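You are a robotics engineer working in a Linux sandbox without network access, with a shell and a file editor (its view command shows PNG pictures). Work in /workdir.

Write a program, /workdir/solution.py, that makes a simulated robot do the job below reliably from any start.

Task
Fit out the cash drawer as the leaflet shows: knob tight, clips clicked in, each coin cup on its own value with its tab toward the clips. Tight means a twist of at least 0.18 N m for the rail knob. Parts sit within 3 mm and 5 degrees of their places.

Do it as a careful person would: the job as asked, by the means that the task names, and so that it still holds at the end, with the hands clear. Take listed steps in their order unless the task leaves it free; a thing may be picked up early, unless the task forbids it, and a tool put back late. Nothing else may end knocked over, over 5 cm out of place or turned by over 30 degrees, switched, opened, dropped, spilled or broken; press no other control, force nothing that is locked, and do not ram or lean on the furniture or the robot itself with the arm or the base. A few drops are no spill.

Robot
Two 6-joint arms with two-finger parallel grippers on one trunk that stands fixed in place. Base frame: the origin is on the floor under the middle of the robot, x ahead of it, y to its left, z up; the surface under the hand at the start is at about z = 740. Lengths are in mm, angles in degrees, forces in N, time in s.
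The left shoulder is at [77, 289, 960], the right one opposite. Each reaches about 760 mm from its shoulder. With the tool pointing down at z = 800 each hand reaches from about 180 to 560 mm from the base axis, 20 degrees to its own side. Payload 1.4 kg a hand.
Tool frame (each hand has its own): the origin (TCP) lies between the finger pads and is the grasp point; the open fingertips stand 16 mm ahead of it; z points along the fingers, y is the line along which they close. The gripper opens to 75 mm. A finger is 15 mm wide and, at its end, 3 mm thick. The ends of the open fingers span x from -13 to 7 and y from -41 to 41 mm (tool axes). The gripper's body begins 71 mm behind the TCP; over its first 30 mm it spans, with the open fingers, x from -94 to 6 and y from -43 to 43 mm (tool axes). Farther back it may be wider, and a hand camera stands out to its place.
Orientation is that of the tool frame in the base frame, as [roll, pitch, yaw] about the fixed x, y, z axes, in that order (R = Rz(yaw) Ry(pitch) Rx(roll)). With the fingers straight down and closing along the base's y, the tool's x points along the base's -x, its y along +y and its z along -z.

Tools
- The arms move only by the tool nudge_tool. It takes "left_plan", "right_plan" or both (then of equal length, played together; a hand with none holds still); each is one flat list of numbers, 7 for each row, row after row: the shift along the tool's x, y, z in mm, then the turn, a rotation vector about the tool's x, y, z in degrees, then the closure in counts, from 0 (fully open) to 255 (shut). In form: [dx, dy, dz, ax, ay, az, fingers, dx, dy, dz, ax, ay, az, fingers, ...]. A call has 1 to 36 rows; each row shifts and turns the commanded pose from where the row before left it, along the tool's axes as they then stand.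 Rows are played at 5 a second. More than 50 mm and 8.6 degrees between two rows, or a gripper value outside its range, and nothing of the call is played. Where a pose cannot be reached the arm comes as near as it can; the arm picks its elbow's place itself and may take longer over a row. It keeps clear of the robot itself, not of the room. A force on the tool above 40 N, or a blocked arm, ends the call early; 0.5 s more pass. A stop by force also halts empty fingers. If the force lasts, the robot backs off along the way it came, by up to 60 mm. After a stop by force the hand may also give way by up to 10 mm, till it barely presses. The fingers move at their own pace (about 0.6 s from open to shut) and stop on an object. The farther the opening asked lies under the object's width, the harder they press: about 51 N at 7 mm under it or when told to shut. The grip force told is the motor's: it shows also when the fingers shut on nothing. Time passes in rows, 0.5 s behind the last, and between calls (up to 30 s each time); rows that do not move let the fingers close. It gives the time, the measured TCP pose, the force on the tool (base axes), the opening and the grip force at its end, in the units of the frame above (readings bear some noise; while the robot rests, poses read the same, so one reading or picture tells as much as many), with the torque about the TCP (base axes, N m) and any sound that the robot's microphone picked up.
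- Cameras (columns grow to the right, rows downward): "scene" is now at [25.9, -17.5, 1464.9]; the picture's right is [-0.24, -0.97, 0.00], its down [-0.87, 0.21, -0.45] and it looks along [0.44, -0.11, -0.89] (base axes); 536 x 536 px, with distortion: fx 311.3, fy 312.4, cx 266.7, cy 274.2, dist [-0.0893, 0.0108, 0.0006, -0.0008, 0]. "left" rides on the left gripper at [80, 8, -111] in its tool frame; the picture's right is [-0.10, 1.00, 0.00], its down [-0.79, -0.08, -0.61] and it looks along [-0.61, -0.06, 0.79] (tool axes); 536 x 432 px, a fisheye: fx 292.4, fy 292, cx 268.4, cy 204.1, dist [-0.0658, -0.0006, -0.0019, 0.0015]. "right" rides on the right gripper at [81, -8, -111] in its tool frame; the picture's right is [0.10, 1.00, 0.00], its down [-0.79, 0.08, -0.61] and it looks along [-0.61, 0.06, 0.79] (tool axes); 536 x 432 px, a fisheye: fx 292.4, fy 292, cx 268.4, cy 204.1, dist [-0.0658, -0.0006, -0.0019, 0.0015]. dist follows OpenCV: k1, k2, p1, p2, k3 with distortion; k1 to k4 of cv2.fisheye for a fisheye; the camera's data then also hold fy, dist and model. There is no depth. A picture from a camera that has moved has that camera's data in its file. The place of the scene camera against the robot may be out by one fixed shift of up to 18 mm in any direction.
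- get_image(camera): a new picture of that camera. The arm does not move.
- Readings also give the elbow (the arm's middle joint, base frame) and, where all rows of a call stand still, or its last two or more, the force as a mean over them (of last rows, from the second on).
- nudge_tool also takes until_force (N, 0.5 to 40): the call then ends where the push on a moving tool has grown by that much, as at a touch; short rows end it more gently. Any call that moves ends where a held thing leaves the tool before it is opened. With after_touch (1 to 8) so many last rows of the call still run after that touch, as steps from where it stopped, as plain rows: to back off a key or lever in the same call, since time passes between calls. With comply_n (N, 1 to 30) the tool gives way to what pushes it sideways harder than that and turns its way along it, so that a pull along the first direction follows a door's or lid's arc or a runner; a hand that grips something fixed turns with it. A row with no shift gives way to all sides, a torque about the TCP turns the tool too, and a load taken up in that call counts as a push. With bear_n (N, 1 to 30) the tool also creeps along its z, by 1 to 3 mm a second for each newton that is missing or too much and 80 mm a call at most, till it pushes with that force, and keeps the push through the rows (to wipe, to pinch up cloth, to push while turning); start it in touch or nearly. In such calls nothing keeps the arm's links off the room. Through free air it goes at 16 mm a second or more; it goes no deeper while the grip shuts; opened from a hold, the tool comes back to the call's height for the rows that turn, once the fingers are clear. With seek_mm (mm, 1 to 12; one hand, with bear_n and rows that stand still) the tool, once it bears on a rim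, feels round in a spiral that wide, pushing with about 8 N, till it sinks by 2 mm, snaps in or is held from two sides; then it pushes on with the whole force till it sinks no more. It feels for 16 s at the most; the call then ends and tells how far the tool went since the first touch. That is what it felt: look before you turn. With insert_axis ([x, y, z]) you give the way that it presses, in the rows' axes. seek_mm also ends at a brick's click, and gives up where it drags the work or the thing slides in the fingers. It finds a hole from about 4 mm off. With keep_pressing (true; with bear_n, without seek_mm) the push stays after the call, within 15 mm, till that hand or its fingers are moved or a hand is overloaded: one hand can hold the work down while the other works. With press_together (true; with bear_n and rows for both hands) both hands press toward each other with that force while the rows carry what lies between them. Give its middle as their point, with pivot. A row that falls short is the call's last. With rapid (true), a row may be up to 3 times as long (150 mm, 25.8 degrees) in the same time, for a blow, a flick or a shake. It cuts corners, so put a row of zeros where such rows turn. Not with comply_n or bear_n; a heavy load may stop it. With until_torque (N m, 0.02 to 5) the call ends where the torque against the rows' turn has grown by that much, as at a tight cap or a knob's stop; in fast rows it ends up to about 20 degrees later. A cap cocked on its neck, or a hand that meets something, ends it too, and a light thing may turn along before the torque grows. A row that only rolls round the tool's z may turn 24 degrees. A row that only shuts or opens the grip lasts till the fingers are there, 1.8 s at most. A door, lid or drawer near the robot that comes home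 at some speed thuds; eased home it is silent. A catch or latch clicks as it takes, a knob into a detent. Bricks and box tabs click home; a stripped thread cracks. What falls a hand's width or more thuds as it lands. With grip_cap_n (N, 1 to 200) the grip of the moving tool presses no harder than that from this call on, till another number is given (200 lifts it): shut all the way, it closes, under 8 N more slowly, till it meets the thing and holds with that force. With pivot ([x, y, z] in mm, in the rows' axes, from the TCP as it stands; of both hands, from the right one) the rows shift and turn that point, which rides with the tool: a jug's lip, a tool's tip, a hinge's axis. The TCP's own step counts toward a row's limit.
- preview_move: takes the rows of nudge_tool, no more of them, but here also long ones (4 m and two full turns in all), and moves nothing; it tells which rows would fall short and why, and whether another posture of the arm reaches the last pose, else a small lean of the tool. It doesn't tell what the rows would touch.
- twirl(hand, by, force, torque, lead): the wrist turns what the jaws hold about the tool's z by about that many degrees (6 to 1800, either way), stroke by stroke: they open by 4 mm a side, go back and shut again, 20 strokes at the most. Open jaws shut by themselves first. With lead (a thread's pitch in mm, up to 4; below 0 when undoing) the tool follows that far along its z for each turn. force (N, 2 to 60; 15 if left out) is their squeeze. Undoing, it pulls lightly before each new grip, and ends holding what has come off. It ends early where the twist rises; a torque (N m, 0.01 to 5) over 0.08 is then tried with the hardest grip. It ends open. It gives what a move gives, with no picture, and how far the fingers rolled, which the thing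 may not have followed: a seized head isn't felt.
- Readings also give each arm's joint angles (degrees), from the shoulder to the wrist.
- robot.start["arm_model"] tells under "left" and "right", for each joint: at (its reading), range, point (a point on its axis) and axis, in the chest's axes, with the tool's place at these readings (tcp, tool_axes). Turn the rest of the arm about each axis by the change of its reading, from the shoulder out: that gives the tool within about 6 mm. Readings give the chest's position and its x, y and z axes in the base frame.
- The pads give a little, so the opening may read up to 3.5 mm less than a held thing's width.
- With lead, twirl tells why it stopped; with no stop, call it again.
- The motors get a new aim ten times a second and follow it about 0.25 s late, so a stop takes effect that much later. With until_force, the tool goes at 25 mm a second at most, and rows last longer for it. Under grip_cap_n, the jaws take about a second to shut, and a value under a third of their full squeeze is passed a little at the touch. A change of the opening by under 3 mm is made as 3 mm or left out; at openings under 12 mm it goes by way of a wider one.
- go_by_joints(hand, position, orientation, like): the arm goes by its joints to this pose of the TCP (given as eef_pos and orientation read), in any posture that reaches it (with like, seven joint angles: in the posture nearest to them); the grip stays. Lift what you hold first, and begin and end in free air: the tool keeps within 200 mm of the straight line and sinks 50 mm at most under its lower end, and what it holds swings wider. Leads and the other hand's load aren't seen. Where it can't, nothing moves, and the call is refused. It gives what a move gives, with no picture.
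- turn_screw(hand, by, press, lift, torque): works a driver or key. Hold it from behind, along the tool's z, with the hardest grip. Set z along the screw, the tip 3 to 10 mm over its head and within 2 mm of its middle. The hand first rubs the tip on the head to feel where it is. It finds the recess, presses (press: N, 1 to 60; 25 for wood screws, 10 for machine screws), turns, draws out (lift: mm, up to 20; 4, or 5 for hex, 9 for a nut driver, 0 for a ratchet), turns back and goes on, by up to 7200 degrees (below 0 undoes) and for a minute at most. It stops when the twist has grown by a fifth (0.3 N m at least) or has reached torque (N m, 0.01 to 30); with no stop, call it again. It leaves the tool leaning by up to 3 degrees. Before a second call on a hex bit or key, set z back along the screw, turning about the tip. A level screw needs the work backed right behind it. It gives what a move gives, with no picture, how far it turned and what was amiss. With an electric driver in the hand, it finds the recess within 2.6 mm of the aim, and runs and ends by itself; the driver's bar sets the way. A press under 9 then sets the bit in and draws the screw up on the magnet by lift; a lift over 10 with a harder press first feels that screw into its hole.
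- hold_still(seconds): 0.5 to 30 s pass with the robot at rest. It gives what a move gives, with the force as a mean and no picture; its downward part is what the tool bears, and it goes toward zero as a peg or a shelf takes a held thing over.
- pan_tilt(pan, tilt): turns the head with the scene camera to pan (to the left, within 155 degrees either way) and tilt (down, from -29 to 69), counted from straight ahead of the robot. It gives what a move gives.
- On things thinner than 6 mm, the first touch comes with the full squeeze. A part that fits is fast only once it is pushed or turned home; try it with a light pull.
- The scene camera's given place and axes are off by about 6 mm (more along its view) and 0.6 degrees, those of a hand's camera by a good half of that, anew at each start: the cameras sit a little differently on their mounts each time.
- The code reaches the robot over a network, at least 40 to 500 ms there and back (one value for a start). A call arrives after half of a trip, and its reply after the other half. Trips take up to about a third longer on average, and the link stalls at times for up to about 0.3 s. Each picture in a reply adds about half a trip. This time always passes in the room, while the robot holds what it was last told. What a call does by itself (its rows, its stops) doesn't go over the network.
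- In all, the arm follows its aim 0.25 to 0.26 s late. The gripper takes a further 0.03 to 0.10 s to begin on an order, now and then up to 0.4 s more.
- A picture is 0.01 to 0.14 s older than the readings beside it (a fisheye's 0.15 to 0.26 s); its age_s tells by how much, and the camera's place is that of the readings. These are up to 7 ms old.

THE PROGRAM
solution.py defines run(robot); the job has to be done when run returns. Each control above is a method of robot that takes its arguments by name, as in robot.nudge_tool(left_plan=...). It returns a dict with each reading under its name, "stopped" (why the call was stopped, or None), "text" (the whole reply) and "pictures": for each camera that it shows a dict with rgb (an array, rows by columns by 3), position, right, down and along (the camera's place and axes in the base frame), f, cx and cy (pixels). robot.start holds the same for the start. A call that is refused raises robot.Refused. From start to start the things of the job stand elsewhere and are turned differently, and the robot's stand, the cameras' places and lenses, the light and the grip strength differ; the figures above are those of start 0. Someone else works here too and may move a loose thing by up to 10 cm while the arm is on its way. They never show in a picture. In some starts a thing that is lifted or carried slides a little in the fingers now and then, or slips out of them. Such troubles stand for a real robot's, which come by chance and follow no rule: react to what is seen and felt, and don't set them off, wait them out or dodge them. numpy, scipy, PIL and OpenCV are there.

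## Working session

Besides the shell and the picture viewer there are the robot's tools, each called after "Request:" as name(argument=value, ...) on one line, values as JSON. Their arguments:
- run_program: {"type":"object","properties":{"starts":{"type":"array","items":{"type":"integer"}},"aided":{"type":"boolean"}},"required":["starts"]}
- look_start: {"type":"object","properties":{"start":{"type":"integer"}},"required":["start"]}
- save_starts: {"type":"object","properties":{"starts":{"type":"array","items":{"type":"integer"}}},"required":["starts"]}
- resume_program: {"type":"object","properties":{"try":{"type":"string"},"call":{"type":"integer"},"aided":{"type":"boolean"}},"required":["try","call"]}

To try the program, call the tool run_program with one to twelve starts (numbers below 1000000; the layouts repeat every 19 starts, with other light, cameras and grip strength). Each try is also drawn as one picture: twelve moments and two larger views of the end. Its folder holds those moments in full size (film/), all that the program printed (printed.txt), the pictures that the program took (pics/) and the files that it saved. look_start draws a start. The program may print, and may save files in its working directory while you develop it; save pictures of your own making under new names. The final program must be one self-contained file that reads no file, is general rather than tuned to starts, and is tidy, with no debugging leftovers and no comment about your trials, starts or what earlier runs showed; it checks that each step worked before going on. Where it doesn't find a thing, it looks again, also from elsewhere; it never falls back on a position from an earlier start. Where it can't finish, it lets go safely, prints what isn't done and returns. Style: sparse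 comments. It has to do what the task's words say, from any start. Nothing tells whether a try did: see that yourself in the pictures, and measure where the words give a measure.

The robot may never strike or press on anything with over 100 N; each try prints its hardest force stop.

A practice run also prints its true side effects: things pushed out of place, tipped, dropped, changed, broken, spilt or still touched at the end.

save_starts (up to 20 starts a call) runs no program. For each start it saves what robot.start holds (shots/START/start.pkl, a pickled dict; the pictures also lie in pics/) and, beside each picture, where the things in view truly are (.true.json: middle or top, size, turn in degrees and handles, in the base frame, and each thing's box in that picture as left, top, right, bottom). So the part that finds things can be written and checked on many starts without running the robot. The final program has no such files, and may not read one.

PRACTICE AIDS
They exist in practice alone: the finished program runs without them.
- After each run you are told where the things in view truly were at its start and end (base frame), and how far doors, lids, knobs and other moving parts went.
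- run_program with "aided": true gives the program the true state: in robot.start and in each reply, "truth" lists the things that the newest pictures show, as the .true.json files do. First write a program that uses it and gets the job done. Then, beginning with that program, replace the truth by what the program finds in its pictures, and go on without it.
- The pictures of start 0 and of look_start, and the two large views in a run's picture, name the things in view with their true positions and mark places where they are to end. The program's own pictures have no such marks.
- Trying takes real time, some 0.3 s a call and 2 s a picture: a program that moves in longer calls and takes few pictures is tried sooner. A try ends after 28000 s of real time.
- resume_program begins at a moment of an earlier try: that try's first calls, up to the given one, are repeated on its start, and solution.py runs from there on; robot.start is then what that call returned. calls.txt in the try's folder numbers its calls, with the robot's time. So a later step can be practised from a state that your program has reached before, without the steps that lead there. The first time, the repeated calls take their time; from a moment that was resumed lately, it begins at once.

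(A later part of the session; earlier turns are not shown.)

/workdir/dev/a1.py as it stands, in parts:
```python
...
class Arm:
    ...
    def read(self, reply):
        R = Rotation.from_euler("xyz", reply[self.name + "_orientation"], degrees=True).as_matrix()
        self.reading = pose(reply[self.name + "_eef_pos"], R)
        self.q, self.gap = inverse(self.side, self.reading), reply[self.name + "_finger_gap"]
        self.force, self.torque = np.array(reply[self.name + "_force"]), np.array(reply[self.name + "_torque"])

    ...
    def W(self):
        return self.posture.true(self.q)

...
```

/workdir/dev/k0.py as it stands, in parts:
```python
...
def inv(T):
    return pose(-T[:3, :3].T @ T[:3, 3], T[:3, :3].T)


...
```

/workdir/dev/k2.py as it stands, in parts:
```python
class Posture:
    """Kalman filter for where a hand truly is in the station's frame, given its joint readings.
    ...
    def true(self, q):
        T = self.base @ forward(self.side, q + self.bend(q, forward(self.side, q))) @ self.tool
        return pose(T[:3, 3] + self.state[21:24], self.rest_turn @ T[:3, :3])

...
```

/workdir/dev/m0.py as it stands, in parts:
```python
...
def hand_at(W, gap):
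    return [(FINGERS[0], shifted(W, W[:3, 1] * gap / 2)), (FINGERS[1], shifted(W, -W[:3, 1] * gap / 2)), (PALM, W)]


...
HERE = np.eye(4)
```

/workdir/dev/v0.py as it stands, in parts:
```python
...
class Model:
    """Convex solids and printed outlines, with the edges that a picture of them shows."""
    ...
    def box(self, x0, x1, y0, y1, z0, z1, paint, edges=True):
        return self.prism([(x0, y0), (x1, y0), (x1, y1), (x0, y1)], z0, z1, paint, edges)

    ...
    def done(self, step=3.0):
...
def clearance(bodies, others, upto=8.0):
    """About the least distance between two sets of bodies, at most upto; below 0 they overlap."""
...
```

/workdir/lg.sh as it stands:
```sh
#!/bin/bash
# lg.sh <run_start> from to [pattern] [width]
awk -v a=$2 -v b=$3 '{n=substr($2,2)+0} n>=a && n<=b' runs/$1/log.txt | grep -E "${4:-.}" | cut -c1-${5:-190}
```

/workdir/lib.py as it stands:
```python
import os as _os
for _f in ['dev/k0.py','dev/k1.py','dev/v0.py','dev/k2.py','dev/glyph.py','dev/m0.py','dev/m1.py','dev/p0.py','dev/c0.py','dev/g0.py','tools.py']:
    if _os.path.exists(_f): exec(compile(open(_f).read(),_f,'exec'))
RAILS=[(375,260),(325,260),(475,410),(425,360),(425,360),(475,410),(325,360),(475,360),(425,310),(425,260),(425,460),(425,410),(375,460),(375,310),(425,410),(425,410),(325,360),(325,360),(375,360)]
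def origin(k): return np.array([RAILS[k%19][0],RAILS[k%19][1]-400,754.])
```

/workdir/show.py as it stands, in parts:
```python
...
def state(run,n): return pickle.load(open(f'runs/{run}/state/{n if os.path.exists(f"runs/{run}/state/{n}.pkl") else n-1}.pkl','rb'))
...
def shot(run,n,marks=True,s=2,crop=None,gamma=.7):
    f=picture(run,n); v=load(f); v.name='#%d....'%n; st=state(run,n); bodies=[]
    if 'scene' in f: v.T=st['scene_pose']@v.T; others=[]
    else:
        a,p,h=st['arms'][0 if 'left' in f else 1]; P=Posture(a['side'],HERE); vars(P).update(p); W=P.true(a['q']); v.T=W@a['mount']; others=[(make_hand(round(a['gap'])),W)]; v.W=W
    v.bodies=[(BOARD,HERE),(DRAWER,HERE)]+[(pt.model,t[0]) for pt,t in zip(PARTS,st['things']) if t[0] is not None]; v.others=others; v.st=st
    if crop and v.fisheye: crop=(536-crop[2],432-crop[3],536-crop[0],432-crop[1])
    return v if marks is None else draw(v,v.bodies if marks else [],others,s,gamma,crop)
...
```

```bash
cd /workdir && sed -n 37,41p runs/026_start6/calls.txt | cut -c1-400; cat dev/p0.py | sed -n 1,140p
```

```text
37 81.3 s get_image
38 83.2 s nudge_tool
39 84.0 s nudge_tool
40 85.6 s nudge_tool
41 87.0 s nudge_tool


def plan_view(view, T, z, xs, ys):
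    """The picture as it lies on the plane z of the frame T."""
    grid = np.stack(np.meshgrid(xs, ys, indexing="ij") + (np.full((len(xs), len(ys)), z),), -1)
    uv = view.project(apply(T, grid)).astype(np.float32)
    return cv2.remap(view.smooth, uv, None, cv2.INTER_LINEAR, borderMode=cv2.BORDER_REPLICATE)


def find_station(view, height):
    """Fit of the board and the drawer to a picture of the scene camera; height is the mat's, roughly."""
    def features(rgb):
        logs = np.log(np.asarray(rgb, np.float32) + 8)
        return np.stack([np.clip(logs[..., 2] - logs[..., 0], -0.8, 0.6), 0.6 * logs[..., 1]], -1)

    xs, ys = np.arange(-200, 201, 8.0), np.arange(-470, 471, 8.0)
    x, y = np.meshgrid(xs, ys, indexing="ij")
    paint = np.where((np.abs(x) < MAT[1]) & (y > MAT[2]) & (y < MAT[3]), PAINT["mat"], PAINT["table"])
    paint[(np.abs(x) < 133) & (np.abs(y) < 154)] = PAINT["drawer"]
    pattern, found = features(COLOURS[paint]), []
    for yaw in range(-40, 41, 5):
        T = pose((430, 0, height), rz(yaw))
        picture = features(plan_view(view, T, 0, np.arange(-480, 481, 8.0), np.arange(-790, 791, 8.0)))
        _, score, _, (column, row) = cv2.minMaxLoc(cv2.matchTemplate(picture, pattern, cv2.TM_CCOEFF_NORMED))
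        found.append((score, T @ pose((8 * row - 280, 8 * column - 320, 0))))
    fits = []
    for _, T in sorted(found, key=lambda f: -f[0])[:2]:
        for root in (spread((9, 9, 14), (0.7, 0.7, 2.5)), spread((4, 4, 8), 0.6)):
            fit = Fit([(view, [])], [(BOARD, T), (DRAWER, T)], T[:3, 3], root)
            T = fit.T
        fits.append(fit)
    return max(fits, key=lambda f: f.support)


def pixel_grid(view, step):
    return np.stack(np.meshgrid(np.arange(0.0, view.width, step), np.arange(0.0, view.height, step)), -1)


def balance(view, bodies, gain):
    """Gives the view colour-true pictures by the mat's known colour; gain serves if the mat is hardly seen."""
    uv = pixel_grid(view, 9).reshape(-1, 2)
    uv = uv[view.inside(uv, 8)]
    soft = cv2.GaussianBlur(view.smooth, (0, 0), 0.8)
    on_mat = uv[cast(bodies, view.T[:3, 3], view.rays(uv))[1] == PAINT["mat"]].astype(int)
    colours = soft[on_mat[:, 1], on_mat[:, 0]] + 1
    if len(colours) > 50:
        usual = np.median(colours / colours[:, 1:2], 0)
        colours = colours[np.abs(np.log(colours / colours[:, 1:2] / usual)).max(1) < 0.07]
    if len(colours) > 40:
        gain = COLOURS[PAINT["mat"]] / np.median(colours / colours[:, 1:2], 0) / np.percentile(colours[:, 1], 65)
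    logs = np.log(soft * gain.astype(np.float32) + 10)
    red, blue = logs[..., 0] - logs[..., 1], logs[..., 2] - logs[..., 1]
    view.hue, view.chroma = np.degrees(np.arctan2(blue, red)), np.hypot(red, blue)
    view.light = logs[..., 1] - math.log(COLOURS[PAINT["mat"], 1] + 10)
    return gain


# Hue, its tolerance and the least chroma, in the plane of log(red / green) and log(blue / green).
HUES = {"red": (2, 24, 0.32), "knob": (2, 24, 0.32), "purple": (68, 26, 0.3), "blue": (128, 22, 0.38),
        "clip": (130, 22, 0.36), "green": (-147, 35, 0.25), "yellow": (-84, 12, 0.42), "orange": (-44, 15, 0.5)}
SHADES = {"white": (-0.25, 2.0), "grey": (-1.2, 0.15), "divider": (-0.7, 0.8), "steel": (-0.8, 2.0)}


def likeness(view, paint):
    """From -1 to 1 for each pixel: how much it looks like that paint."""
    if paint in HUES:
        hue, width, least = HUES[paint]
        like = np.minimum((width - np.abs(wrap(view.hue - hue))) / 5, (view.chroma - least) / 0.08)
    else:
        low, high = SHADES[paint]
        along = view.chroma * np.cos(np.radians(view.hue - 130))
        like = np.minimum(np.minimum((0.115 - along) / 0.04, (0.22 - view.chroma) / 0.06),
                          np.minimum(view.light - low, high - view.light) / 0.15)
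    return np.clip(like, -1, 1).astype(np.float32)


def find_leaflet(view, others):
    def rim(out):
        side = [(t, s * (210 + out)) for t in np.linspace(0.1, 0.9, 6) for s in (1, -1)]
        foot = [(-out / 300, y) for y in np.linspace(-190, 190, 12)]
        return np.array([(142 * t, y, 266 * t) for t, y in side + foot])

    like, found = likeness(view, "white"), []
    places = np.stack(np.meshgrid(np.arange(170, 400, 6.0), np.arange(-240, 241, 10.0), TABLE), -1).reshape(-1, 1, 3)
    for yaw in range(-24, 25, 3):
        uv = view.project(places + np.vstack([rim(-10), rim(10)]) @ rz(yaw).T).astype(np.float32)
        scores = cv2.remap(like, uv, None, cv2.INTER_LINEAR) @ np.repeat((1, -1), 24) / 48
        found.append((scores.max(), pose(places[scores.argmax(), 0], rz(yaw))))
    score, T = max(found, key=lambda f: f[0])
    if score > 0.3:
        return Fit([(view, others)], [(LEAFLET, T)], T[:3, 3], spread((4, 5, 0.01), (0.01, 2, 1.5))).T


class Relief:
    """Heights of what loose parts can lie on."""

    def __init__(self, bodies):
        self.heights = np.full((350, 750), TABLE, np.float32)
        solids = [apply(T, corners) for model, T in bodies for _, corners, _ in model.solids]
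        for corners in sorted(solids, key=lambda c: c[:, 2].max()):
            hull = cv2.convexHull(np.round((corners[:, 1::-1] + (750, 300)) * 8).astype(np.int32))
            cv2.fillConvexPoly(self.heights, hull, float(corners[:, 2].max()), shift=4)
        self.heights = np.minimum(self.heights, cv2.erode(self.heights, np.ones((2, 2))) + 40)
        self.feet = cv2.erode(self.heights, np.ones((5, 5)))

    def at(self, P, lenient=False):
        """Lenient: points that stick in a step's side count as beside it."""
        cell = np.clip(np.round((P[..., :2] + (300, 750)) / 2).astype(int), 0, (349, 749))
        heights, feet = (z[cell[..., 0], cell[..., 1]] for z in (self.heights, self.feet))
        return np.where(lenient & (heights - P[..., 2] > 5), feet, heights)

    def settle(self, part, T, eye):
        """The pose in which the part comes to rest from T, kept on the line of sight."""
        for _ in range(5):
            P, mass = apply(T, part.model.points), apply(T, part.mass)
            lifts = np.c_[np.ones(len(P)), P[:, 1] - mass[1], mass[0] - P[:, 0]]
            up, *tilt = linprog(X, -lifts, P[:, 2] - self.at(P, True), bounds=[(None, None)] + [(-0.12, 0.12)] * 2).x
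            sight = unit(mass - eye)
            T = twist(np.r_[sight * up / min(sight[2], -0.3), np.degrees(tilt), 0], mass) @ T
            if abs(up) < 0.3 and np.abs(tilt).max() < 0.01:
                break
        return T

    def on_ray(self, part, R, origin, ray):
        """Poses, turned by R with the anchor on the ray, that stand on the ground or on what juts from it."""
        points = (part.model.points[::max(1, len(part.model.points) // 120)] - part.anchor) @ R.T
        low = ((part.model.corners - part.anchor) @ R.T)[:, 2].min()
        levels = np.array([TABLE, 0.0, FLOOR, 11.0, 37.3, LEDGE, RAIL_TOP])
        places = origin + ray * (levels[:, None] - low - origin[2]) / min(ray[2], -0.05)
        sunk = self.at(places[:, None] + points) - (places[:, None] + points)[..., 2]
        stands = (sunk.max(1) > -2) & ((sunk > 3).mean(1) < np.where(levels < 1, 0.3, 0.12))
        return [pose(p - R @ part.anchor, R) for p in places[stands]]


def silhouette(view, part, T, corner, scale, shape):
    mask = np.zeros(shape, np.uint8)
    for hull in part.hulls:
        uv = (view.project(apply(T, hull)) - corner) * scale
        cv2.fillConvexPoly(mask, cv2.convexHull(np.round(np.clip(uv, -3000, 3000) * 16).astype(np.int32)), 1, shift=4)
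    return mask
```

```bash
cd /workdir && python show.py 026_start6 37 46 m=0 s=1.4 c=2 g=1 && echo ok
```

```text
ok
```

View /workdir/v/a.png

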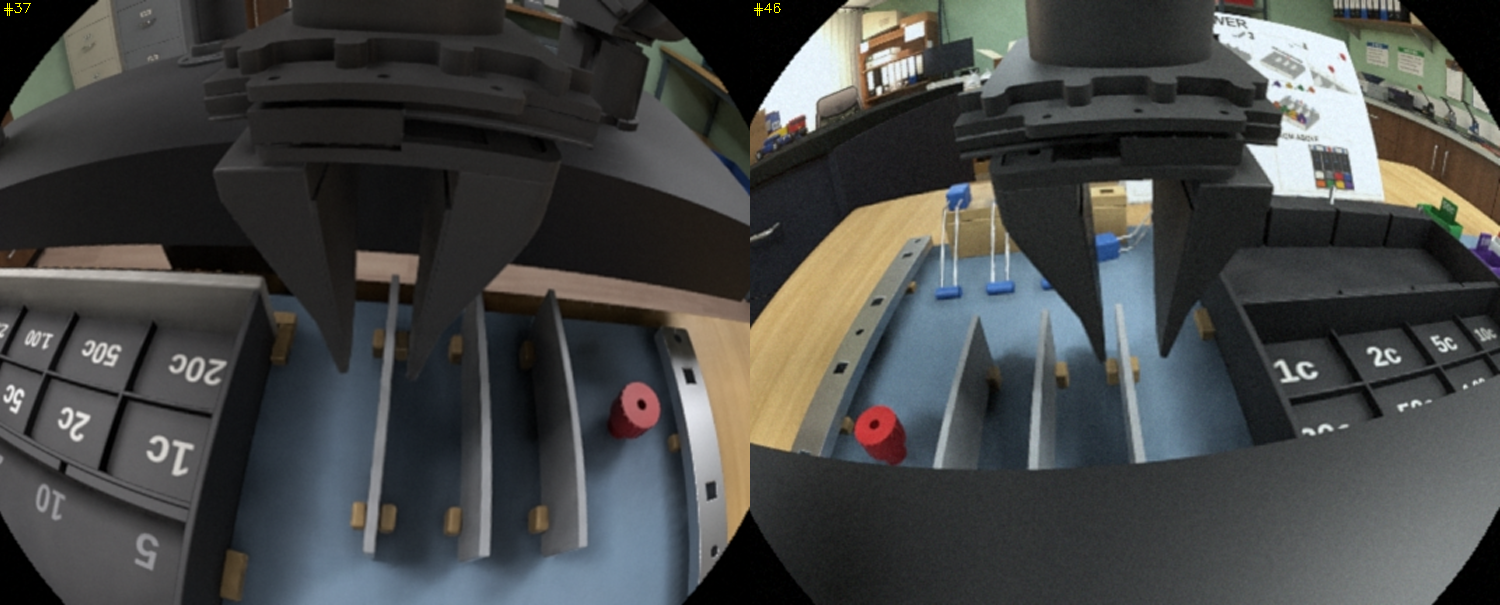

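```bash
cd /workdir && cat > deck.py <<'E'
import sys
sys.argv=['x']
__name__='x'
exec(open('show.py').read())
run='026_start6'
st=state(run,46); B=inv(st['trunk'])  # station->base
def rays(n,pts):
    v=shot(run,n,None); T=B@v.T
    uv=np.array(pts,float)
    if v.fisheye: uv=np.array([535,431])-uv
    d=v.rays(uv)@B[:3,:3].T
    return T[:3,3],d
o1,d1=rays(46,[((x-750)/1.4,y/1.4) for x,y in ((800,454),(950,467),(1100,465),(1250,452),(1400,425))])
o2,d2=rays(37,[(x/1.4,y/1.4) for x,y in ((30,185),(150,158),(600,175),(700,205))])
o3,d3=rays(37,[(x/1.4,y/1.4) for x,y in ((100,245),(230,244),(600,283),(700,297))])
for o,d in((o1,d1),(o2,d2),(o3,d3)): print(o, (d[:,0]/d[:,2]*100))
v=shot(run,4,None); cv2.imwrite('v/a.png',cv2.resize(v.rgb[...,::-1] if hasattr(v,'rgb') else v.smooth[...,::-1].astype(np.uint8),None,fx=2,fy=2))
print((B@v.T)[:3,3])
E
python deck.py
```

```text
[117.03 200.14 922.39] [-59.88 -61.54 -61.61 -59.97 -56.35]
[309.35 192.65 933.93] [186.06 188.68 195.59 197.28]
[309.35 192.65 933.93] [108.21 108.79 104.45 105.94]
[  26.4     4.97 1452.27]
```

View /workdir/v/a.png

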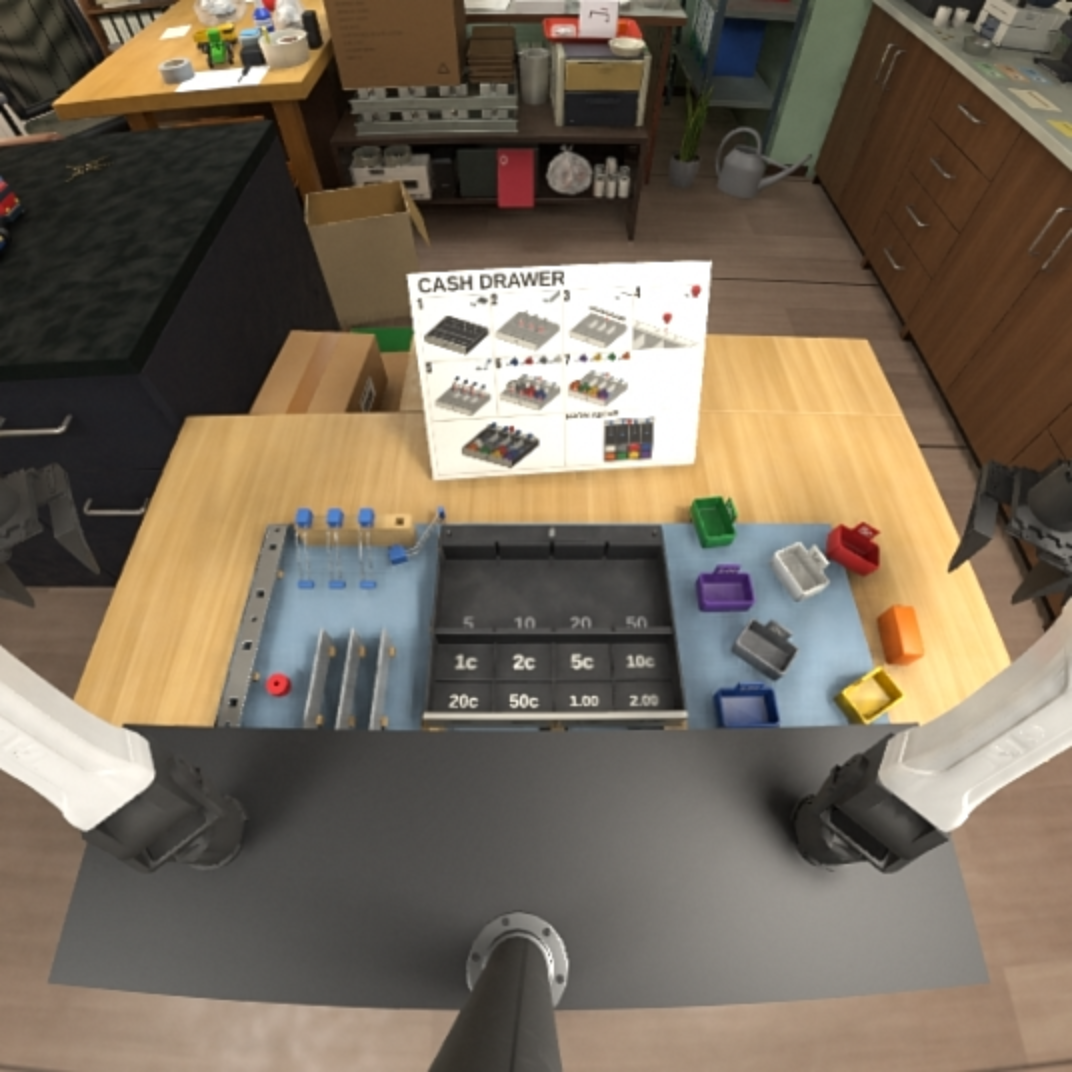

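```bash
cd /workdir && cat >> deck.py <<'E'
for p in ((125/2,724/2),(918/2,724/2),(48/2,982/2),(988/2,982/2)):
    o,d=rays(4,[p]) if 0 else ((B@v.T)[:3,3], v.rays(np.array([p]))@B[:3,:3].T)
    print(o+d[0]*(855-o[2])/d[0,2])
DECK=Model().box(-140,158,-400,400,792,855,'hand').done(10)
for run,ns in (('026_start6',(38,39)),('026_start1',(117,118,124,125,131,132)),('026_start8',(214,215,216,219,220,229,230,239,240)),('026_start9',(318,319,324,325)),('026_start2',(441,442))):
    for n in ns:
        st=state(run,n)
        for a,p,h in st['arms']:
            P=Posture(a['side'],HERE); vars(P).update(p); W=P.true(a['q'])
            if abs(W[1,3])<450: 
                Wr=st['trunk']@a['reading']
                print(run,n,a['name'],W[:3,3],'deck',round(clearance(hand_at(W,a['gap']),[(DECK,st['trunk'])],60),1),'by reading',round(clearance(hand_at(Wr,a['gap']),[(DECK,st['trunk'])],60),1),'aim-reading',(a['aim']-a['reading'])[:3,3],'F',a['force'],'q',a['q'])
E
python deck.py | tail -28 | cut -c1-230
```

```text
026_start1 118 right [ -23.45 -387.52  171.39] deck 60 by reading 60 aim-reading [-0.56  3.36 -0.26] F [-0.8  0.2 -0.8] q [-41.28  22.53  88.81  68.62  -0.2   11.28]
026_start1 124 left [ -9.16 398.8   68.43] deck -4.9 by reading -0.7 aim-reading [ 0.85  1.43 -0.15] F [0.5 0.1 3.6] q [-13.09 -11.09 159.12  -4.31   7.76   7.48]
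026_start1 124 right [ -23.45 -387.42  171.3 ] deck 60 by reading 60 aim-reading [-0.56  3.26 -0.16] F [0.4 0.2 0.3] q [-41.26  22.52  88.85  68.6   -0.2   11.26]
026_start1 125 left [ -9.67 398.83  68.59] deck -5.0 by reading -0.8 aim-reading [ -0.89   0.82 -30.94] F [0.1 1.1 1.8] q [-13.16 -11.25 159.18  -4.17   7.82   7.46]
026_start1 125 right [ -23.35 -387.52  171.29] deck 60 by reading 60 aim-reading [-0.66  3.36 -0.16] F [-0.5  0.2  0.2] q [-41.27  22.55  88.81  68.61  -0.2   11.27]
026_start1 131 left [-35.34 401.87  64.44] deck 7.4 by reading 10.1 aim-reading [-0.68 -1.36  3.11] F [ 3.5  0.6 -0.6] q [-12.46 -12.29 157.05   6.77   6.09   8.14]
026_start1 131 right [ -24.44 -387.02  170.89] deck 60 by reading 60 aim-reading [0.44 2.86 0.24] F [ 3.7 -3.1  0.1] q [-41.31  22.4   89.13  68.54  -0.22  11.31]
026_start1 132 left [-36.53 400.62  55.93] deck -1.3 by reading 1.2 aim-reading [ -0.64  -0.93 -18.4 ] F [-0.6  1.5  3.5] q [-12.98 -10.47 158.42   3.55   6.37   8.5 ]
026_start1 132 right [ -24.54 -387.02  170.88] deck 60 by reading 60 aim-reading [0.54 2.86 0.24] F [ 2.9 -2.5  0.9] q [-41.32  22.38  89.15  68.53  -0.22  11.32]
026_start8 214 right [112.02  -0.63 115.33] deck 60 by reading 60 aim-reading [ 5.59 -0.71  1.23] F [4.4 1.3 0.4] q [ 24.92  61.38  34.77  74.25 -14.87 -60.38]
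026_start8 215 right [114.34  -2.16 112.94] deck 60 by reading 60 aim-reading [0. 0. 0.] F [ 7.3  3.3 -0.2] q [  24.62   64.97   28.21   84.99  -15.69 -100.15]
026_start8 216 right [146.66 -50.84  69.29] deck 60 by reading 60 aim-reading [ 8.06  4.15 -1.36] F [-10.6  -3.6   0.2] q [ 16.35  62.22  44.32  56.4   -1.16 -18.9 ]
026_start8 219 right [183.03  -9.9   58.63] deck 60 by reading 60 aim-reading [-0.21 -0.57 -4.37] F [-6.4 -2.   1. ] q [18.68 65.01 42.91 47.33 17.51 50.81]
026_start8 220 right [183.72  -6.09  30.  ] deck 60 by reading 60 aim-reading [-0.41 -1.54 -6.27] F [2.6 0.1 1.2] q [19.01 67.04 45.51 42.52 17.61 50.89]
026_start8 229 right [189.58  34.16  59.47] deck 60 by reading 60 aim-reading [ 0.03  1.15 -7.11] F [-10.8  -4.7   1. ] q [23.72 71.75 30.   48.58  9.49 31.77]
026_start8 230 right [192.61  35.83  29.2 ] deck 60 by reading 60 aim-reading [-0.83  0.11 -5.8 ] F [ 8.1  3.1 -0.8] q [23.75 74.51 31.34 44.49  9.61 31.78]
026_start8 239 right [151.23 -48.23  66.56] deck 60 by reading 60 aim-reading [ 1.7   0.24 -0.13] F [ 3.2  1.9 -1.4] q [ 16.41  61.78  46.05  53.45  -0.43 -18.37]
026_start8 240 right [155.21 -44.15  44.38] deck 60 by reading 60 aim-reading [-1.38 -0.37 -5.33] F [-0.7 -0.5  1.7] q [ 16.72  63.76  47.33  49.62  -0.43 -18.39]
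026_start9 318 left [122.7  295.45 115.71] deck 60 by reading 60 aim-reading [ 2.88  4.47 -6.32] F [-0.4 -0.3  2.3] q [-21.32  25.08 108.14  -3.45  14.99  15.56]
026_start9 318 right [-125.71 -387.58  168.4 ] deck 60 by reading 60 aim-reading [-0.24  0.35  3.36] F [-2.3  0.9 -0.4] q [-40.92  22.23  90.07  67.74  -0.31  10.82]
026_start9 319 left [120.38 295.17  86.49] deck 60 by reading 60 aim-reading [ 2.23  4.83 -6.86] F [-0.1  0.4  3.6] q [-21.75  28.12 111.87 -10.76  15.85  15.88]
026_start9 319 right [-125.72 -387.58  168.5 ] deck 60 by reading 60 aim-reading [-0.24  0.35  3.26] F [-1.1  1.8 -1.7] q [-40.92  22.23  90.05  67.76  -0.31  10.82]
026_start9 324 left [121.05 292.36 111.64] deck 60 by reading 60 aim-reading [ 2.47  4.89 -3.6 ] F [ 4.8 -2.1 -2.3] q [-21.67  25.36 108.7   -4.41  15.28  15.44]
026_start9 324 right [-125.31 -387.68  168.82] deck 60 by reading 60 aim-reading [-0.64  0.45  2.96] F [-1.2  0.5 -0.1] q [-40.9   22.21  89.99  67.74  -0.29  10.8 ]
026_start9 325 left [120.47 295.09  86.27] deck 60 by reading 60 aim-reading [ 2.3   5.4  -6.66] F [-0.1  0.6  3.8] q [-21.49  28.   112.08 -11.16  15.59  15.98]
026_start9 325 right [-125.31 -387.68  168.82] deck 60 by reading 60 aim-reading [-0.64  0.45  2.96] F [-0.2 -0.1 -0.3] q [-40.9   22.21  89.99  67.74  -0.29  10.8 ]
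026_start2 441 right [-72.48  21.14  44.75] deck 60 by reading 60 aim-reading [14.13  2.96 -0.64] F [-8.1 -2.5 -0.5] q [47.53 68.47 38.02 74.71  1.34 41.78]
026_start2 442 right [-72.73  20.85  44.93] deck 60 by reading 60 aim-reading [13.4   3.53 -0.9 ] F [-8.1 -2.5 -0.5] q [47.41 68.13 38.6  74.3   1.41 41.87]
```

```bash
cd /workdir && ./lg.sh 026_start1 76 88 "PLAN|TROUBLE|held|side" 220;  ./lg.sh 026_start1 113 140 "PLAN|TROUBLE|approach" 220; echo; ./lg.sh 026_start8 205 272 "PLAN|TROUBLE|approach|closed|STOP|take|press" 220; echo; ./lg.sh 026_start9 300 345 "PLAN|TROUBLE|approach|closed|STOP|take|press|SOUND" 220
```

```text
140 #77 PLAN divider <left c0.13 tilt8 tip[ 0.4  0.  16.5] y[-0.  1. -0.] gap20> -> <left c0.18 tilt8 tip[ 0.4  0.  16.5] y[0. 1. 0.] gap20> goal[39.6 75.   4.3] r[0. 0. 0.]
154 #85 held <0.84 sup0.90 n98 col0.87 bl0.34 sh0.73 [38.9 74.5 64.9] r[ 0.6 -0.1 -0.5]> change [0.5 0.2 0.1] [ 0.3  0.  -0.2]
154 #85 TROUBLE divider no place to look from
154 #85 PLAN divider <left c0.00 tilt7 tip[-0.9 -0.2 15.5] y[-0.  1. -0.] gap19> -> <left c0.18 tilt7 tip[-0.9 -0.2 15.5] y[-0.  1. -0.] gap19> goal[39.6 75.   4.3] r[0. 0. 0.]
156 #87 held <0.83 sup0.91 n98 col0.87 bl0.35 sh0.73 [37.  75.8 62.1] r[ 1.   0.1 -0.2]> change [0.3 0.1 0.1] [ 0.2 -0.  -0. ]
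156 #87 TROUBLE divider no place to look from
156 #87 PLAN divider None
198 #114 PLAN rail <left c1.28 tilt30 tip[-14.2  -0.    3.5] y[ 0.  1. -0.] gap44> -> <left c0.83 tilt30 tip[-14.1  -0.    3.5] y[0. 1. 0.] gap44> goal[114.5   0.   43.3] r[  0.   0. -90.]
207 #118 approach 13 [  0.4  -0.9 -16.4   0.4  -0.1   0.3]
209 #119 TROUBLE rail the fingers met something
211 #122 PLAN rail <left c1.21 tilt37 tip[0. 0. 5.] y[ 0.  1. -0.] gap44> -> <left c1.04 tilt38 tip[ 0. -0.  5.] y[0. 1. 0.] gap44> goal[114.5   0.   43.3] r[  0.   0. -90.]
216 #125 approach 13 [ -0.3   0.9 -30.6   0.9  -0.3   0.7]
218 #126 TROUBLE rail the fingers met something
222 #129 PLAN rail <left c1.88 tilt30 tip[-29.2  -0.    3.5] y[-0.  1.  0.] gap44> -> <left c0.56 tilt30 tip[-29.1  -0.    3.5] y[0. 1. 0.] gap44> goal[114.5   0.   43.3] r[  0.   0. -90.]
225 #132 approach 13 [ -0.3  -0.8 -18.2   0.9  -0.5   0.4]
227 #133 TROUBLE rail the fingers met something
229 #136 PLAN rail <left c1.77 tilt37 tip[15.  0.  5.] y[ 0.  1. -0.] gap44> -> <left c0.74 tilt38 tip[15. -0.  5.] y[0. 1. 0.] gap44> goal[114.5   0.   43.3] r[  0.   0. -90.]
234 #139 approach 13 [-0.3 -0.3  3.7  0.2 -0.4  0.4]
235 #140 approach 0 [ 1.   0.1 -0.4  0.1 -0.1  0.3]

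488 #210 STOP right stopped in row 9 (right hand): the torque grew by the amount asked; the commanded pose is now the measured one
495 #214 PLAN clip <right c3.47 tilt16 tip[-0.8 -0.3  7.8] y[-0.6 -0.2 -0.8] gap48> -> <right c0.66 tilt26 tip[-0.8 -0.3  7.8] y[-0.6 -0.2 -0.8] gap48> ROUGH STOP[-91.7 259.8  10. ] r[-64.7  77.1 -76.2]
504 #216 TROUBLE clip the arm fell short
504 #216 PLAN clip <right c3.93 tilt28 tip[-46.6   3.2  -8.2] y[ 0.6  0.2 -0.8] gap22> -> <right c1.21 tilt38 tip[-46.6   3.2  -8.2] y[ 0.6  0.2 -0.8] gap22> ROUGH STOP[-73.7 223.8  10. ] r[-64.7  77.1 -76.2]
514 #219 take 3.5809192361597963 2.1378637074998927 2
518 #220 approach 13 [-0.2 -1.4 -5.9  0.1  0.6 -0.3]
520 #221 TROUBLE clip the fingers met something
526 #223 PLAN clip <right c4.24 tilt22 tip[-78.3   0.  -40. ] y[-0.8 -0.3  0.6] gap32> -> <right c1.05 tilt30 tip[-78.3   0.  -40. ] y[-0.8 -0.3  0.6] gap32> ROUGH STOP[-91.7 259.8  10. ] r[-64.7  77.1 -76.2]
537 #225 TROUBLE clip it is not in sight
542 #227 PLAN clip <right c4.58 tilt28 tip[-78.3   0.  -40. ] y[ 0.3  0.1 -0.9] gap29> -> <right c0.65 tilt37 tip[-78.3   0.  -40. ] y[ 0.3  0.1 -0.9] gap29> ROUGH STOP[-91.7 259.8  10. ] r[-64.7  77.1 -76.2]
555 #229 take 1.9562519518545136 0.3965969943636665 2
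559 #230 approach 13 [-0.6  0.1 -5.5 -0.2  0.6  0.1]
561 #231 TROUBLE clip the fingers met something
566 #233 PLAN clip <right c4.56 tilt16 tip[-58.9   3.7 -20.4] y[-0.8 -0.3  0.5] gap24> -> <right c1.58 tilt24 tip[-58.9   3.7 -20.4] y[-0.8 -0.3  0.5] gap17> ROUGH STOP[-73.7 223.8  10. ] r[-64.7  77.1 -76.2]
577 #235 TROUBLE clip it is not in sight
582 #237 PLAN clip <right c5.05 tilt16 tip[-0.8 -0.3  7.8] y[-0.6 -0.2 -0.8] gap48> -> <right c0.54 tilt25 tip[-0.8 -0.3  7.8] y[-0.6 -0.2 -0.8] gap48> ROUGH STOP[-91.7 259.8  10. ] r[-64.7  77.1 -76.2]
594 #239 take 1.147942589593743 1.1860346515258555 2
599 #240 approach 13 [-1.2 -0.4 -5.2 -0.5  0.6 -0.3]
601 #241 TROUBLE clip the fingers met something
604 #243 PLAN clip <right c4.38 tilt46 tip[-78.3   0.  -40. ] y[ 0.7  0.2 -0.6] gap31> -> <right c1.63 tilt52 tip[-78.3   0.  -40. ] y[ 0.7  0.2 -0.6] gap31> ROUGH STOP[-117.4  338.2   10. ] r[  -0.  -128.1  126.5]
618 #245 take 171.9433057036758 131.4283580353488 -2.8462963104248047
618 #245 PLAN clip <right c4.07 tilt16 tip[ 2.8 -1.1  3.6] y[ 0.3  0.9 -0. ] gap32> -> <right c0.22 tilt10 tip[ 2.8 -1.1  3.6] y[ 0.3  0.9 -0. ] gap39> ROUGH STOP[  46.  -366.9    9.3] r[ 12.7  22.  -59.1]
626 #247 take 15.336876502724259 131.46869515093067 -3.435443162918091
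626 #247 PLAN clip <left c1.79 tilt55 tip[0.8 0.  8.4] y[ 0.  1. -0.] gap33> -> <left c1.57 tilt53 tip[0.8 0.  8.4] y[0. 1. 0.] gap26> goal[114.5 -37.5  53.3] r[0. 0. 0.]
637 #250 take 1.6152867928525874 0.7523934987985376 2
640 #251 approach 13 [-0.8 -1.1 -0.4 -0.1 -0.1  0.4]
641 #252 approach 0 [-0.6  0.2 -0.2 -0.2 -0.1  0.3]
642 #253 closed 17.2 16.9
660 #264 press 3.0 F [-2.9 -0.1  6.8] sunk 2.582928246349354 gap 16.9
662 #265 press 7.5 F [-5.1 -0.3 10. ] sunk 3.8220197160604528 gap 16.9
663 #266 press 12.0 F [-11.6   6.1  14.4] sunk 5.285330577833179 gap 16.9
664 #267 press 16.5 F [-15.1   8.2  17.5] sunk 6.481114804313776 gap 16.9
665 #268 press 21.0 F [-13.2   1.6  20.5] sunk 7.5275112703777864 gap 16.9
666 #269 press 25.5 F [-15.3   4.9  22.9] sunk 9.075557179150337 gap 17.2
669 #271 STOP left stopped in row 1 (left hand): the force on the tool passed its limit at 40 N (the readings are from after the stop); the commanded pose is now the measured one

614 #308 press 3.0 F [-7.3 -0.6 10.7] sunk 3.8917967392483774 gap 17.1
615 #309 press 7.5 F [-14.8  -2.3  20.7] sunk 5.2841218919838155 gap 17.1
616 #310 press 10.0 F [-18.5  -1.7  23.9] sunk 6.1524470334789925 gap 17.1
617 #311 SOUND heard: snap
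617 #311 STOP right stopped in row 1 (right hand): the force on the tool passed its limit at 43 N (the readings are from after the stop); the commanded pose is now the measured one
617 #311 press 14.5 F [-7.7 -0.8  8. ] sunk 4.732335900414043 gap 17.1
620 #315 PLAN clip <left c1.51 tilt47 tip[0.7 0.  8.3] y[0. 1. 0.] gap33> -> <left c1.25 tilt45 tip[0.7 0.  8.3] y[0. 1. 0.] gap26> goal[114.5  37.5  53.3] r[0. 0. 0.]
628 #318 take 1.4546316290092165 0.7982252099589024 2
629 #319 approach 13 [ 2.5  4.6 -6.3  0.4 -0.3  0.8]
631 #320 TROUBLE clip the fingers met something
635 #322 PLAN clip <left c3.02 tilt47 tip[0.7 0.  8.3] y[-0.  1.  0.] gap33> -> <left c1.25 tilt45 tip[0.7 0.  8.3] y[0. 1. 0.] gap26> goal[114.5  37.5  53.3] r[0. 0. 0.]
642 #324 take 1.7105274973419642 0.7563886592778521 2
644 #325 approach 13 [ 2.5  5.2 -6.1  0.7 -0.2  0.8]
645 #326 TROUBLE clip the fingers met something
650 #329 PLAN clip <left c4.52 tilt47 tip[0.7 0.  8.3] y[0. 1. 0.] gap33> -> <left c1.25 tilt45 tip[0.7 0.  8.3] y[0. 1. 0.] gap26> goal[114.5  37.5  53.3] r[0. 0. 0.]
657 #331 take 1.3512595909432858 0.5605832080863542 2
658 #332 approach 13 [ 1.6  2.1  1.3 -0.1 -0.7  0.5]
659 #333 approach 0 [ 0.5  0.9 -0.3 -0.1 -0.2  0.3]
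660 #334 closed 17.1 16.9
669 #341 press 3.0 F [ 1.4 -4.4  7. ] sunk 4.499449638856461 gap 17.1
670 #342 press 7.5 F [-2.4 -0.9  8.7] sunk 5.471867475192525 gap 17.1
670 #343 press 12.0 F [-1.7 -4.  13.2] sunk 7.055194346818382 gap 17.1
671 #344 SOUND heard: snap
671 #344 press 16.5 F [-5.1 -1.7 17.6] sunk 8.53253299532551 gap 17.1
```

```bash
cd /workdir && ./lg.sh 026_start7 62 80 " go |side|held|TROUBLE" 170; echo; ./lg.sh 026_start14 50 80 " go |side|held|TROUBLE" 170; echo;  ./lg.sh 026_start8 50 63 " go |side|held|TROUBLE" 170
```

```text
131 #62 go 33.0 [-2.8  0.   0. ] is [-1.7 -0.9 37.3] F [ 1.6 -1.2  2.5] M [ 0.4  0.1 -0.1] gap 3.0
132 #63 go 32.0 [-2.8  0.   0. ] is [ 1.8 -2.  36. ] F [ 3.5 -2.7  3.6] M [-0.1 -1.2 -0.2] gap 3.0
134 #64 go 33.0 [-2.8  1.1  0. ] is [-1.9  1.5 33.6] F [ 2.1 -3.3  0.5] M [0.6 0.4 0.2] gap 3.0
136 #65 go 27.0 [-0.9  1.1  0. ] is [ 5.8 -2.1 35.3] F [ 2.9 -3.   4.9] M [ 0.1 -2.3  0.5] gap 3.0
137 #66 go 27.0 [-2.7  1.8 -0.7] is [ 6.2 -1.2 34.8] F [ 4.9 -5.2  6.5] M [ 0.3 -3.1  0.5] gap 3.0
139 #67 go 27.0 [-4.5  2.2 -1. ] is [ 4.4 -0.4 34.5] F [ 5.3 -4.6  5. ] M [ 0.2 -3.2  0.4] gap 3.0
140 #68 go 27.0 [-6.3  2.2 -1. ] is [-3.8  1.3 31.8] F [ 5.8 -5.4  7.1] M [0.7 4.6 0.1] gap 3.0
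142 #69 go 27.0 [-4.5  1.6 -0.4] is [-4.7  1.4 31.5] F [-3.1  2.1  5.9] M [ 0.5  2.8 -0.1] gap 3.0
143 #70 go 27.0 [-2.7  0.9  0.1] is [-3.8  1.5 31. ] F [-8.3  7.8  2.4] M [0.3 0.9 0.3] gap 3.0
144 #71 go 26.0 [-2.7  0.9  0.1] is [-3.9  1.4 30.6] F [ 2.3 -2.3  9.9] M [0.8 4.7 0.1] gap 3.0
145 #72 go 35.5 [-2.7  0.9  0.1] is [-3.7  1.  34.8] F [-4.3  2.8 -0.5] M [ 0.2 -0.2  0.5] gap 3.0
145 #73 held <0.84 sup0.71 n100 col0.91 bl0.17 sh0.84 [35.8 -0.2 40.1] r[ 0.4 -0.  -0.5]> change [0.1 0.1 0.3] [ 0.3  0.3 -0. ]
148 #74 go 27.0 [-0.9  0.4  0.6] is [-4.2  0.3 30.6] F [ 3.3 -4.  10.7] M [ 0.9  5.1 -0.1] gap 3.0
149 #75 go 27.0 [0.9 0.3 0.7] is [-4.   1.3 30. ] F [-2.7 -0.4  8.6] M [0.6 3.2 0. ] gap 3.0
151 #76 go 27.0 [ 2.7 -0.   1. ] is [ 1.4  0.4 30.1] F [-0.5  0.5  7.7] M [ 0.4  4.7 -0.2] gap 3.0
152 #77 go 27.0 [1.9 0.1 1. ] is [ 0.9 -0.8 30. ] F [ 4.5 -3.2  8.9] M [ 0.4  5.8 -0.6] gap 3.0
154 #78 go 27.0 [1.1 0.5 0.5] is [ 1.1 -1.1 29.2] F [ 6.1 -5.6  6.9] M [0.  4.8 0. ] gap 3.0
155 #79 go 19.0 [1.1 0.5 0.5] is [ 1.7 -0.8 26.5] F [-0.5  1.  12.3] M [-0.1  5.2  0.1] gap 3.0
156 #80 go 16.0 [1.1 0.5 0.5] is [ 2.3 -0.7 25.3] F [-6.5  4.6 13.1] M [-0.2  3.9  0.5] gap 3.0
156 #80 TROUBLE divider it sticks in the slots

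118 #50 go 43.0 [-2.8  0.   0. ] is [-2.4 -1.  45.4] F [-6.1  6.6  0. ] M [ 0.1 -0.3 -0.4] gap 3.0
119 #51 go 33.0 [-2.8  0.   0. ] is [-0.3 -1.8 36.7] F [-1.  -0.7  3.1] M [ 0.  -0.7 -0.3] gap 3.0
120 #52 go 32.0 [-2.8  0.   0. ] is [ 2.5 -3.4 35.2] F [-4.6  4.3  4.4] M [-0.4 -1.3 -0.4] gap 3.0
122 #53 go 27.0 [-5.3  0.   0. ] is [ 4.5 -3.7 33.6] F [ 2.8 -4.   7.4] M [-0.1 -3.9 -0.2] gap 3.0
124 #54 go 27.0 [-7.1  0.9 -0.8] is [ 2.8 -2.5 33.5] F [ 3.2 -4.6  6.6] M [-0.2 -4.  -0.1] gap 3.0
125 #55 go 27.0 [-8.8  1.7 -1.5] is [ 1.  -2.2 33.7] F [-1.3  1.9  6. ] M [ 0.1 -2.6  0.8] gap 3.0
127 #56 go 27.0 [-9.5  2.1 -1.9] is [-3.7 -0.6 32.4] F [ 1.3 -2.6  9.3] M [0.3 4.4 0.5] gap 3.0
129 #57 go 27.0 [-7.7  1.9 -1.7] is [-5.2  0.9 30. ] F [ 1.5 -3.1  8.2] M [0.3 4.1 0.3] gap 3.0
130 #58 go 27.0 [-5.9  1.1 -1. ] is [-4.1  1.1 29.5] F [ 2.9 -4.1  6. ] M [0.4 4.1 0. ] gap 3.0
131 #59 go 35.5 [-5.9  1.1 -1. ] is [-4.7  1.  32.4] F [-4.7  4.5 -1.8] M [-0.2 -0.7 -0.5] gap 3.0
131 #60 held <0.81 sup0.73 n105 col0.88 bl0.21 sh0.89 [ 35.4 -73.7  37.7] r[ 0.6  0.3 -1.3]> change [0.2 0.1 0.4] [ 0.3  0.4 -0. ]
134 #61 go 27.0 [-4.1  0.4 -0.3] is [-3.3  0.2 29.5] F [ 0.5 -0.7  6.2] M [ 0.2  3.8 -0.4] gap 3.0
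135 #62 go 27.0 [-2.3  0.1 -0.1] is [-2.8  0.1 29. ] F [ 2.4 -3.7  7.3] M [-0.1  4.6  0. ] gap 3.0
136 #63 go 19.0 [-2.3  0.1 -0.1] is [-1.6 -0.5 23.7] F [-1.6  0.9  9.1] M [-0.6  5.  -0.3] gap 3.0
138 #64 go 16.0 [-2.3  0.1 -0.1] is [-0.7 -0.7 20.6] F [-1.1  1.8  8.6] M [ 0.2  4.8 -0.7] gap 3.0
139 #65 go 8.0 [-2.3  0.1 -0.1] is [ 0.7 -0.3 15.2] F [-1.6 -0.2 12.6] M [-1.2  3.   0.2] gap 3.0
140 #66 go 5.0 [-2.3  0.1 -0.1] is [ 1.2  0.7 14.5] F [-0.4 -0.9 17.3] M [-0.1  3.6  0. ] gap 3.0
140 #66 TROUBLE divider it sticks in the slots
142 #68 held <0.50 sup0.31 n104 col0.86 bl0.22 sh0.88 [ 35.5 -73.7  65.9] r[0.1 0.1 0.2]> change [ 0.  -0.   0.1] [0.2 0.1 0.2]
144 #70 side <0.94 sup0.82 n106 col0.88 bl0.12 sh0.85 [ 26.6 -73.4  66.1] r[ 0.3 15.5 -0. ]> change [-8.8  0.2  0.2] [ 0.1 15.5 -0.2]
146 #71 go 50.0 [-2.8  0.   0. ] is [-4.7 -1.  48.7] F [ 5.1 -5.8 -1.9] M [ 0.1  1.3 -0.3] gap 3.0
146 #72 held <0.84 sup0.64 n100 col0.94 bl0.12 sh0.93 [ 34.9 -75.9  53.3] r[-1.1  1.  -0.1]> change [-0.1 -0.3  0.3] [-0.4  0.3 -0.2]
148 #73 go 43.0 [-2.8  0.   0. ] is [-2.4  0.1 45.8] F [-1.2  1.8  1.7] M [-0.1  1.7 -0.2] gap 3.0
150 #74 go 33.0 [-2.8  0.   0. ] is [-1.5  0.3 36.7] F [ 0.3 -0.4  2.9] M [0.5 0.2 0.3] gap 3.0
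151 #75 go 32.0 [-2.8  0.   0. ] is [-2.2 -0.1 32.4] F [-2.7  2.9  1.8] M [0.4 0.1 0. ] gap 3.0
153 #76 go 27.0 [-0.6  0.   0. ] is [-0.1  1.5 26.8] F [-0.1  0.   2.4] M [0.5 0.5 0.7] gap 3.0
154 #77 go 19.0 [-0.6  0.   0. ] is [ 0.1  1.2 18. ] F [-1.3 -0.1  1.7] M [0.5 0.  0.3] gap 3.0
155 #78 go 8.0 [-0.6  0.   0. ] is [-0.3  0.8  8.7] F [-0.2 -0.7  2.2] M [0.4 0.3 0.6] gap 3.0
156 #79 go -3.0 [-0.6  0.   0. ] is [-0.3  0.3 -0.1] F [-2.8  2.9  6.7] M [0.1 8.4 0.7] gap 3.0

134 #50 go 43.0 [-2.8  0.   0. ] is [-2.8  0.2 42.3] F [-1.2 -0.2  2.2] M [-0.4  0.4 -0.3] gap 3.1
136 #51 go 33.0 [-2.8  0.   0. ] is [-4.6 -0.9 33.2] F [3.  1.9 5.6] M [-0.6  3.4 -0.3] gap 3.1
137 #52 go 27.0 [1.8 0.  0. ] is [-5.  -0.9 31. ] F [-1.4  0.  12. ] M [-0.9  7.5 -0.2] gap 3.1
139 #53 go 27.0 [ 3.6  0.3 -0.3] is [-4.8 -1.  30.5] F [-4.3 -1.7 11.8] M [-0.6  5.4 -0.2] gap 3.1
141 #54 go 27.0 [ 5.4  0.7 -0.6] is [-5.  -0.8 29.7] F [ 3.5  0.8 11.9] M [-0.6  7.9  0.3] gap 3.1
142 #55 go 27.0 [ 7.2  1.  -0.9] is [-4.3 -1.7 29.3] F [ 2.7  1.3 11.5] M [-0.8  6.2  0. ] gap 3.1
144 #56 go 27.0 [ 9.   1.4 -1.3] is [-4.2 -1.3 29.3] F [ 2.   0.9 10.2] M [-0.6  6.   0.2] gap 3.1
146 #57 go 27.0 [10.8  1.7 -1.5] is [-4.1 -1.5 29. ] F [ 2.3  1.9 10.7] M [-0.4  6.4  0.3] gap 3.1
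147 #58 go 35.5 [10.8  1.7 -1.5] is [-3.7 -0.8 31.2] F [ 4.4  1.  -2. ] M [-0.3  1.   0.2] gap 3.1
147 #59 held <0.78 sup0.83 n100 col0.88 bl0.35 sh0.81 [ 34.9 -74.7  35. ] r[ 0.3  2.8 -0.5]> change [0.3 0.  0.2] [ 0.1  0.2 -0. ]
150 #60 go 27.0 [12.6  2.  -1.8] is [ 0.6  0.3 28.8] F [-0.5 -0.1  9. ] M [-0.5  5.8  0.2] gap 3.1
152 #61 go 27.0 [12.2  1.5 -1.4] is [ 0.7  0.1 28.9] F [0.7 2.  8.2] M [-0.7  4.6  0.1] gap 3.1
153 #62 go 19.0 [12.2  1.5 -1.4] is [ 0.7  0.2 24.2] F [-1.1 -1.2 17.2] M [0.3 7.8 0.1] gap 3.1
154 #63 go 16.0 [12.2  1.5 -1.4] is [ 0.9  0.1 23.4] F [-1.8 -0.6 18.5] M [-0.7  7.1  0. ] gap 3.1
154 #63 TROUBLE divider it sticks in the slots
```

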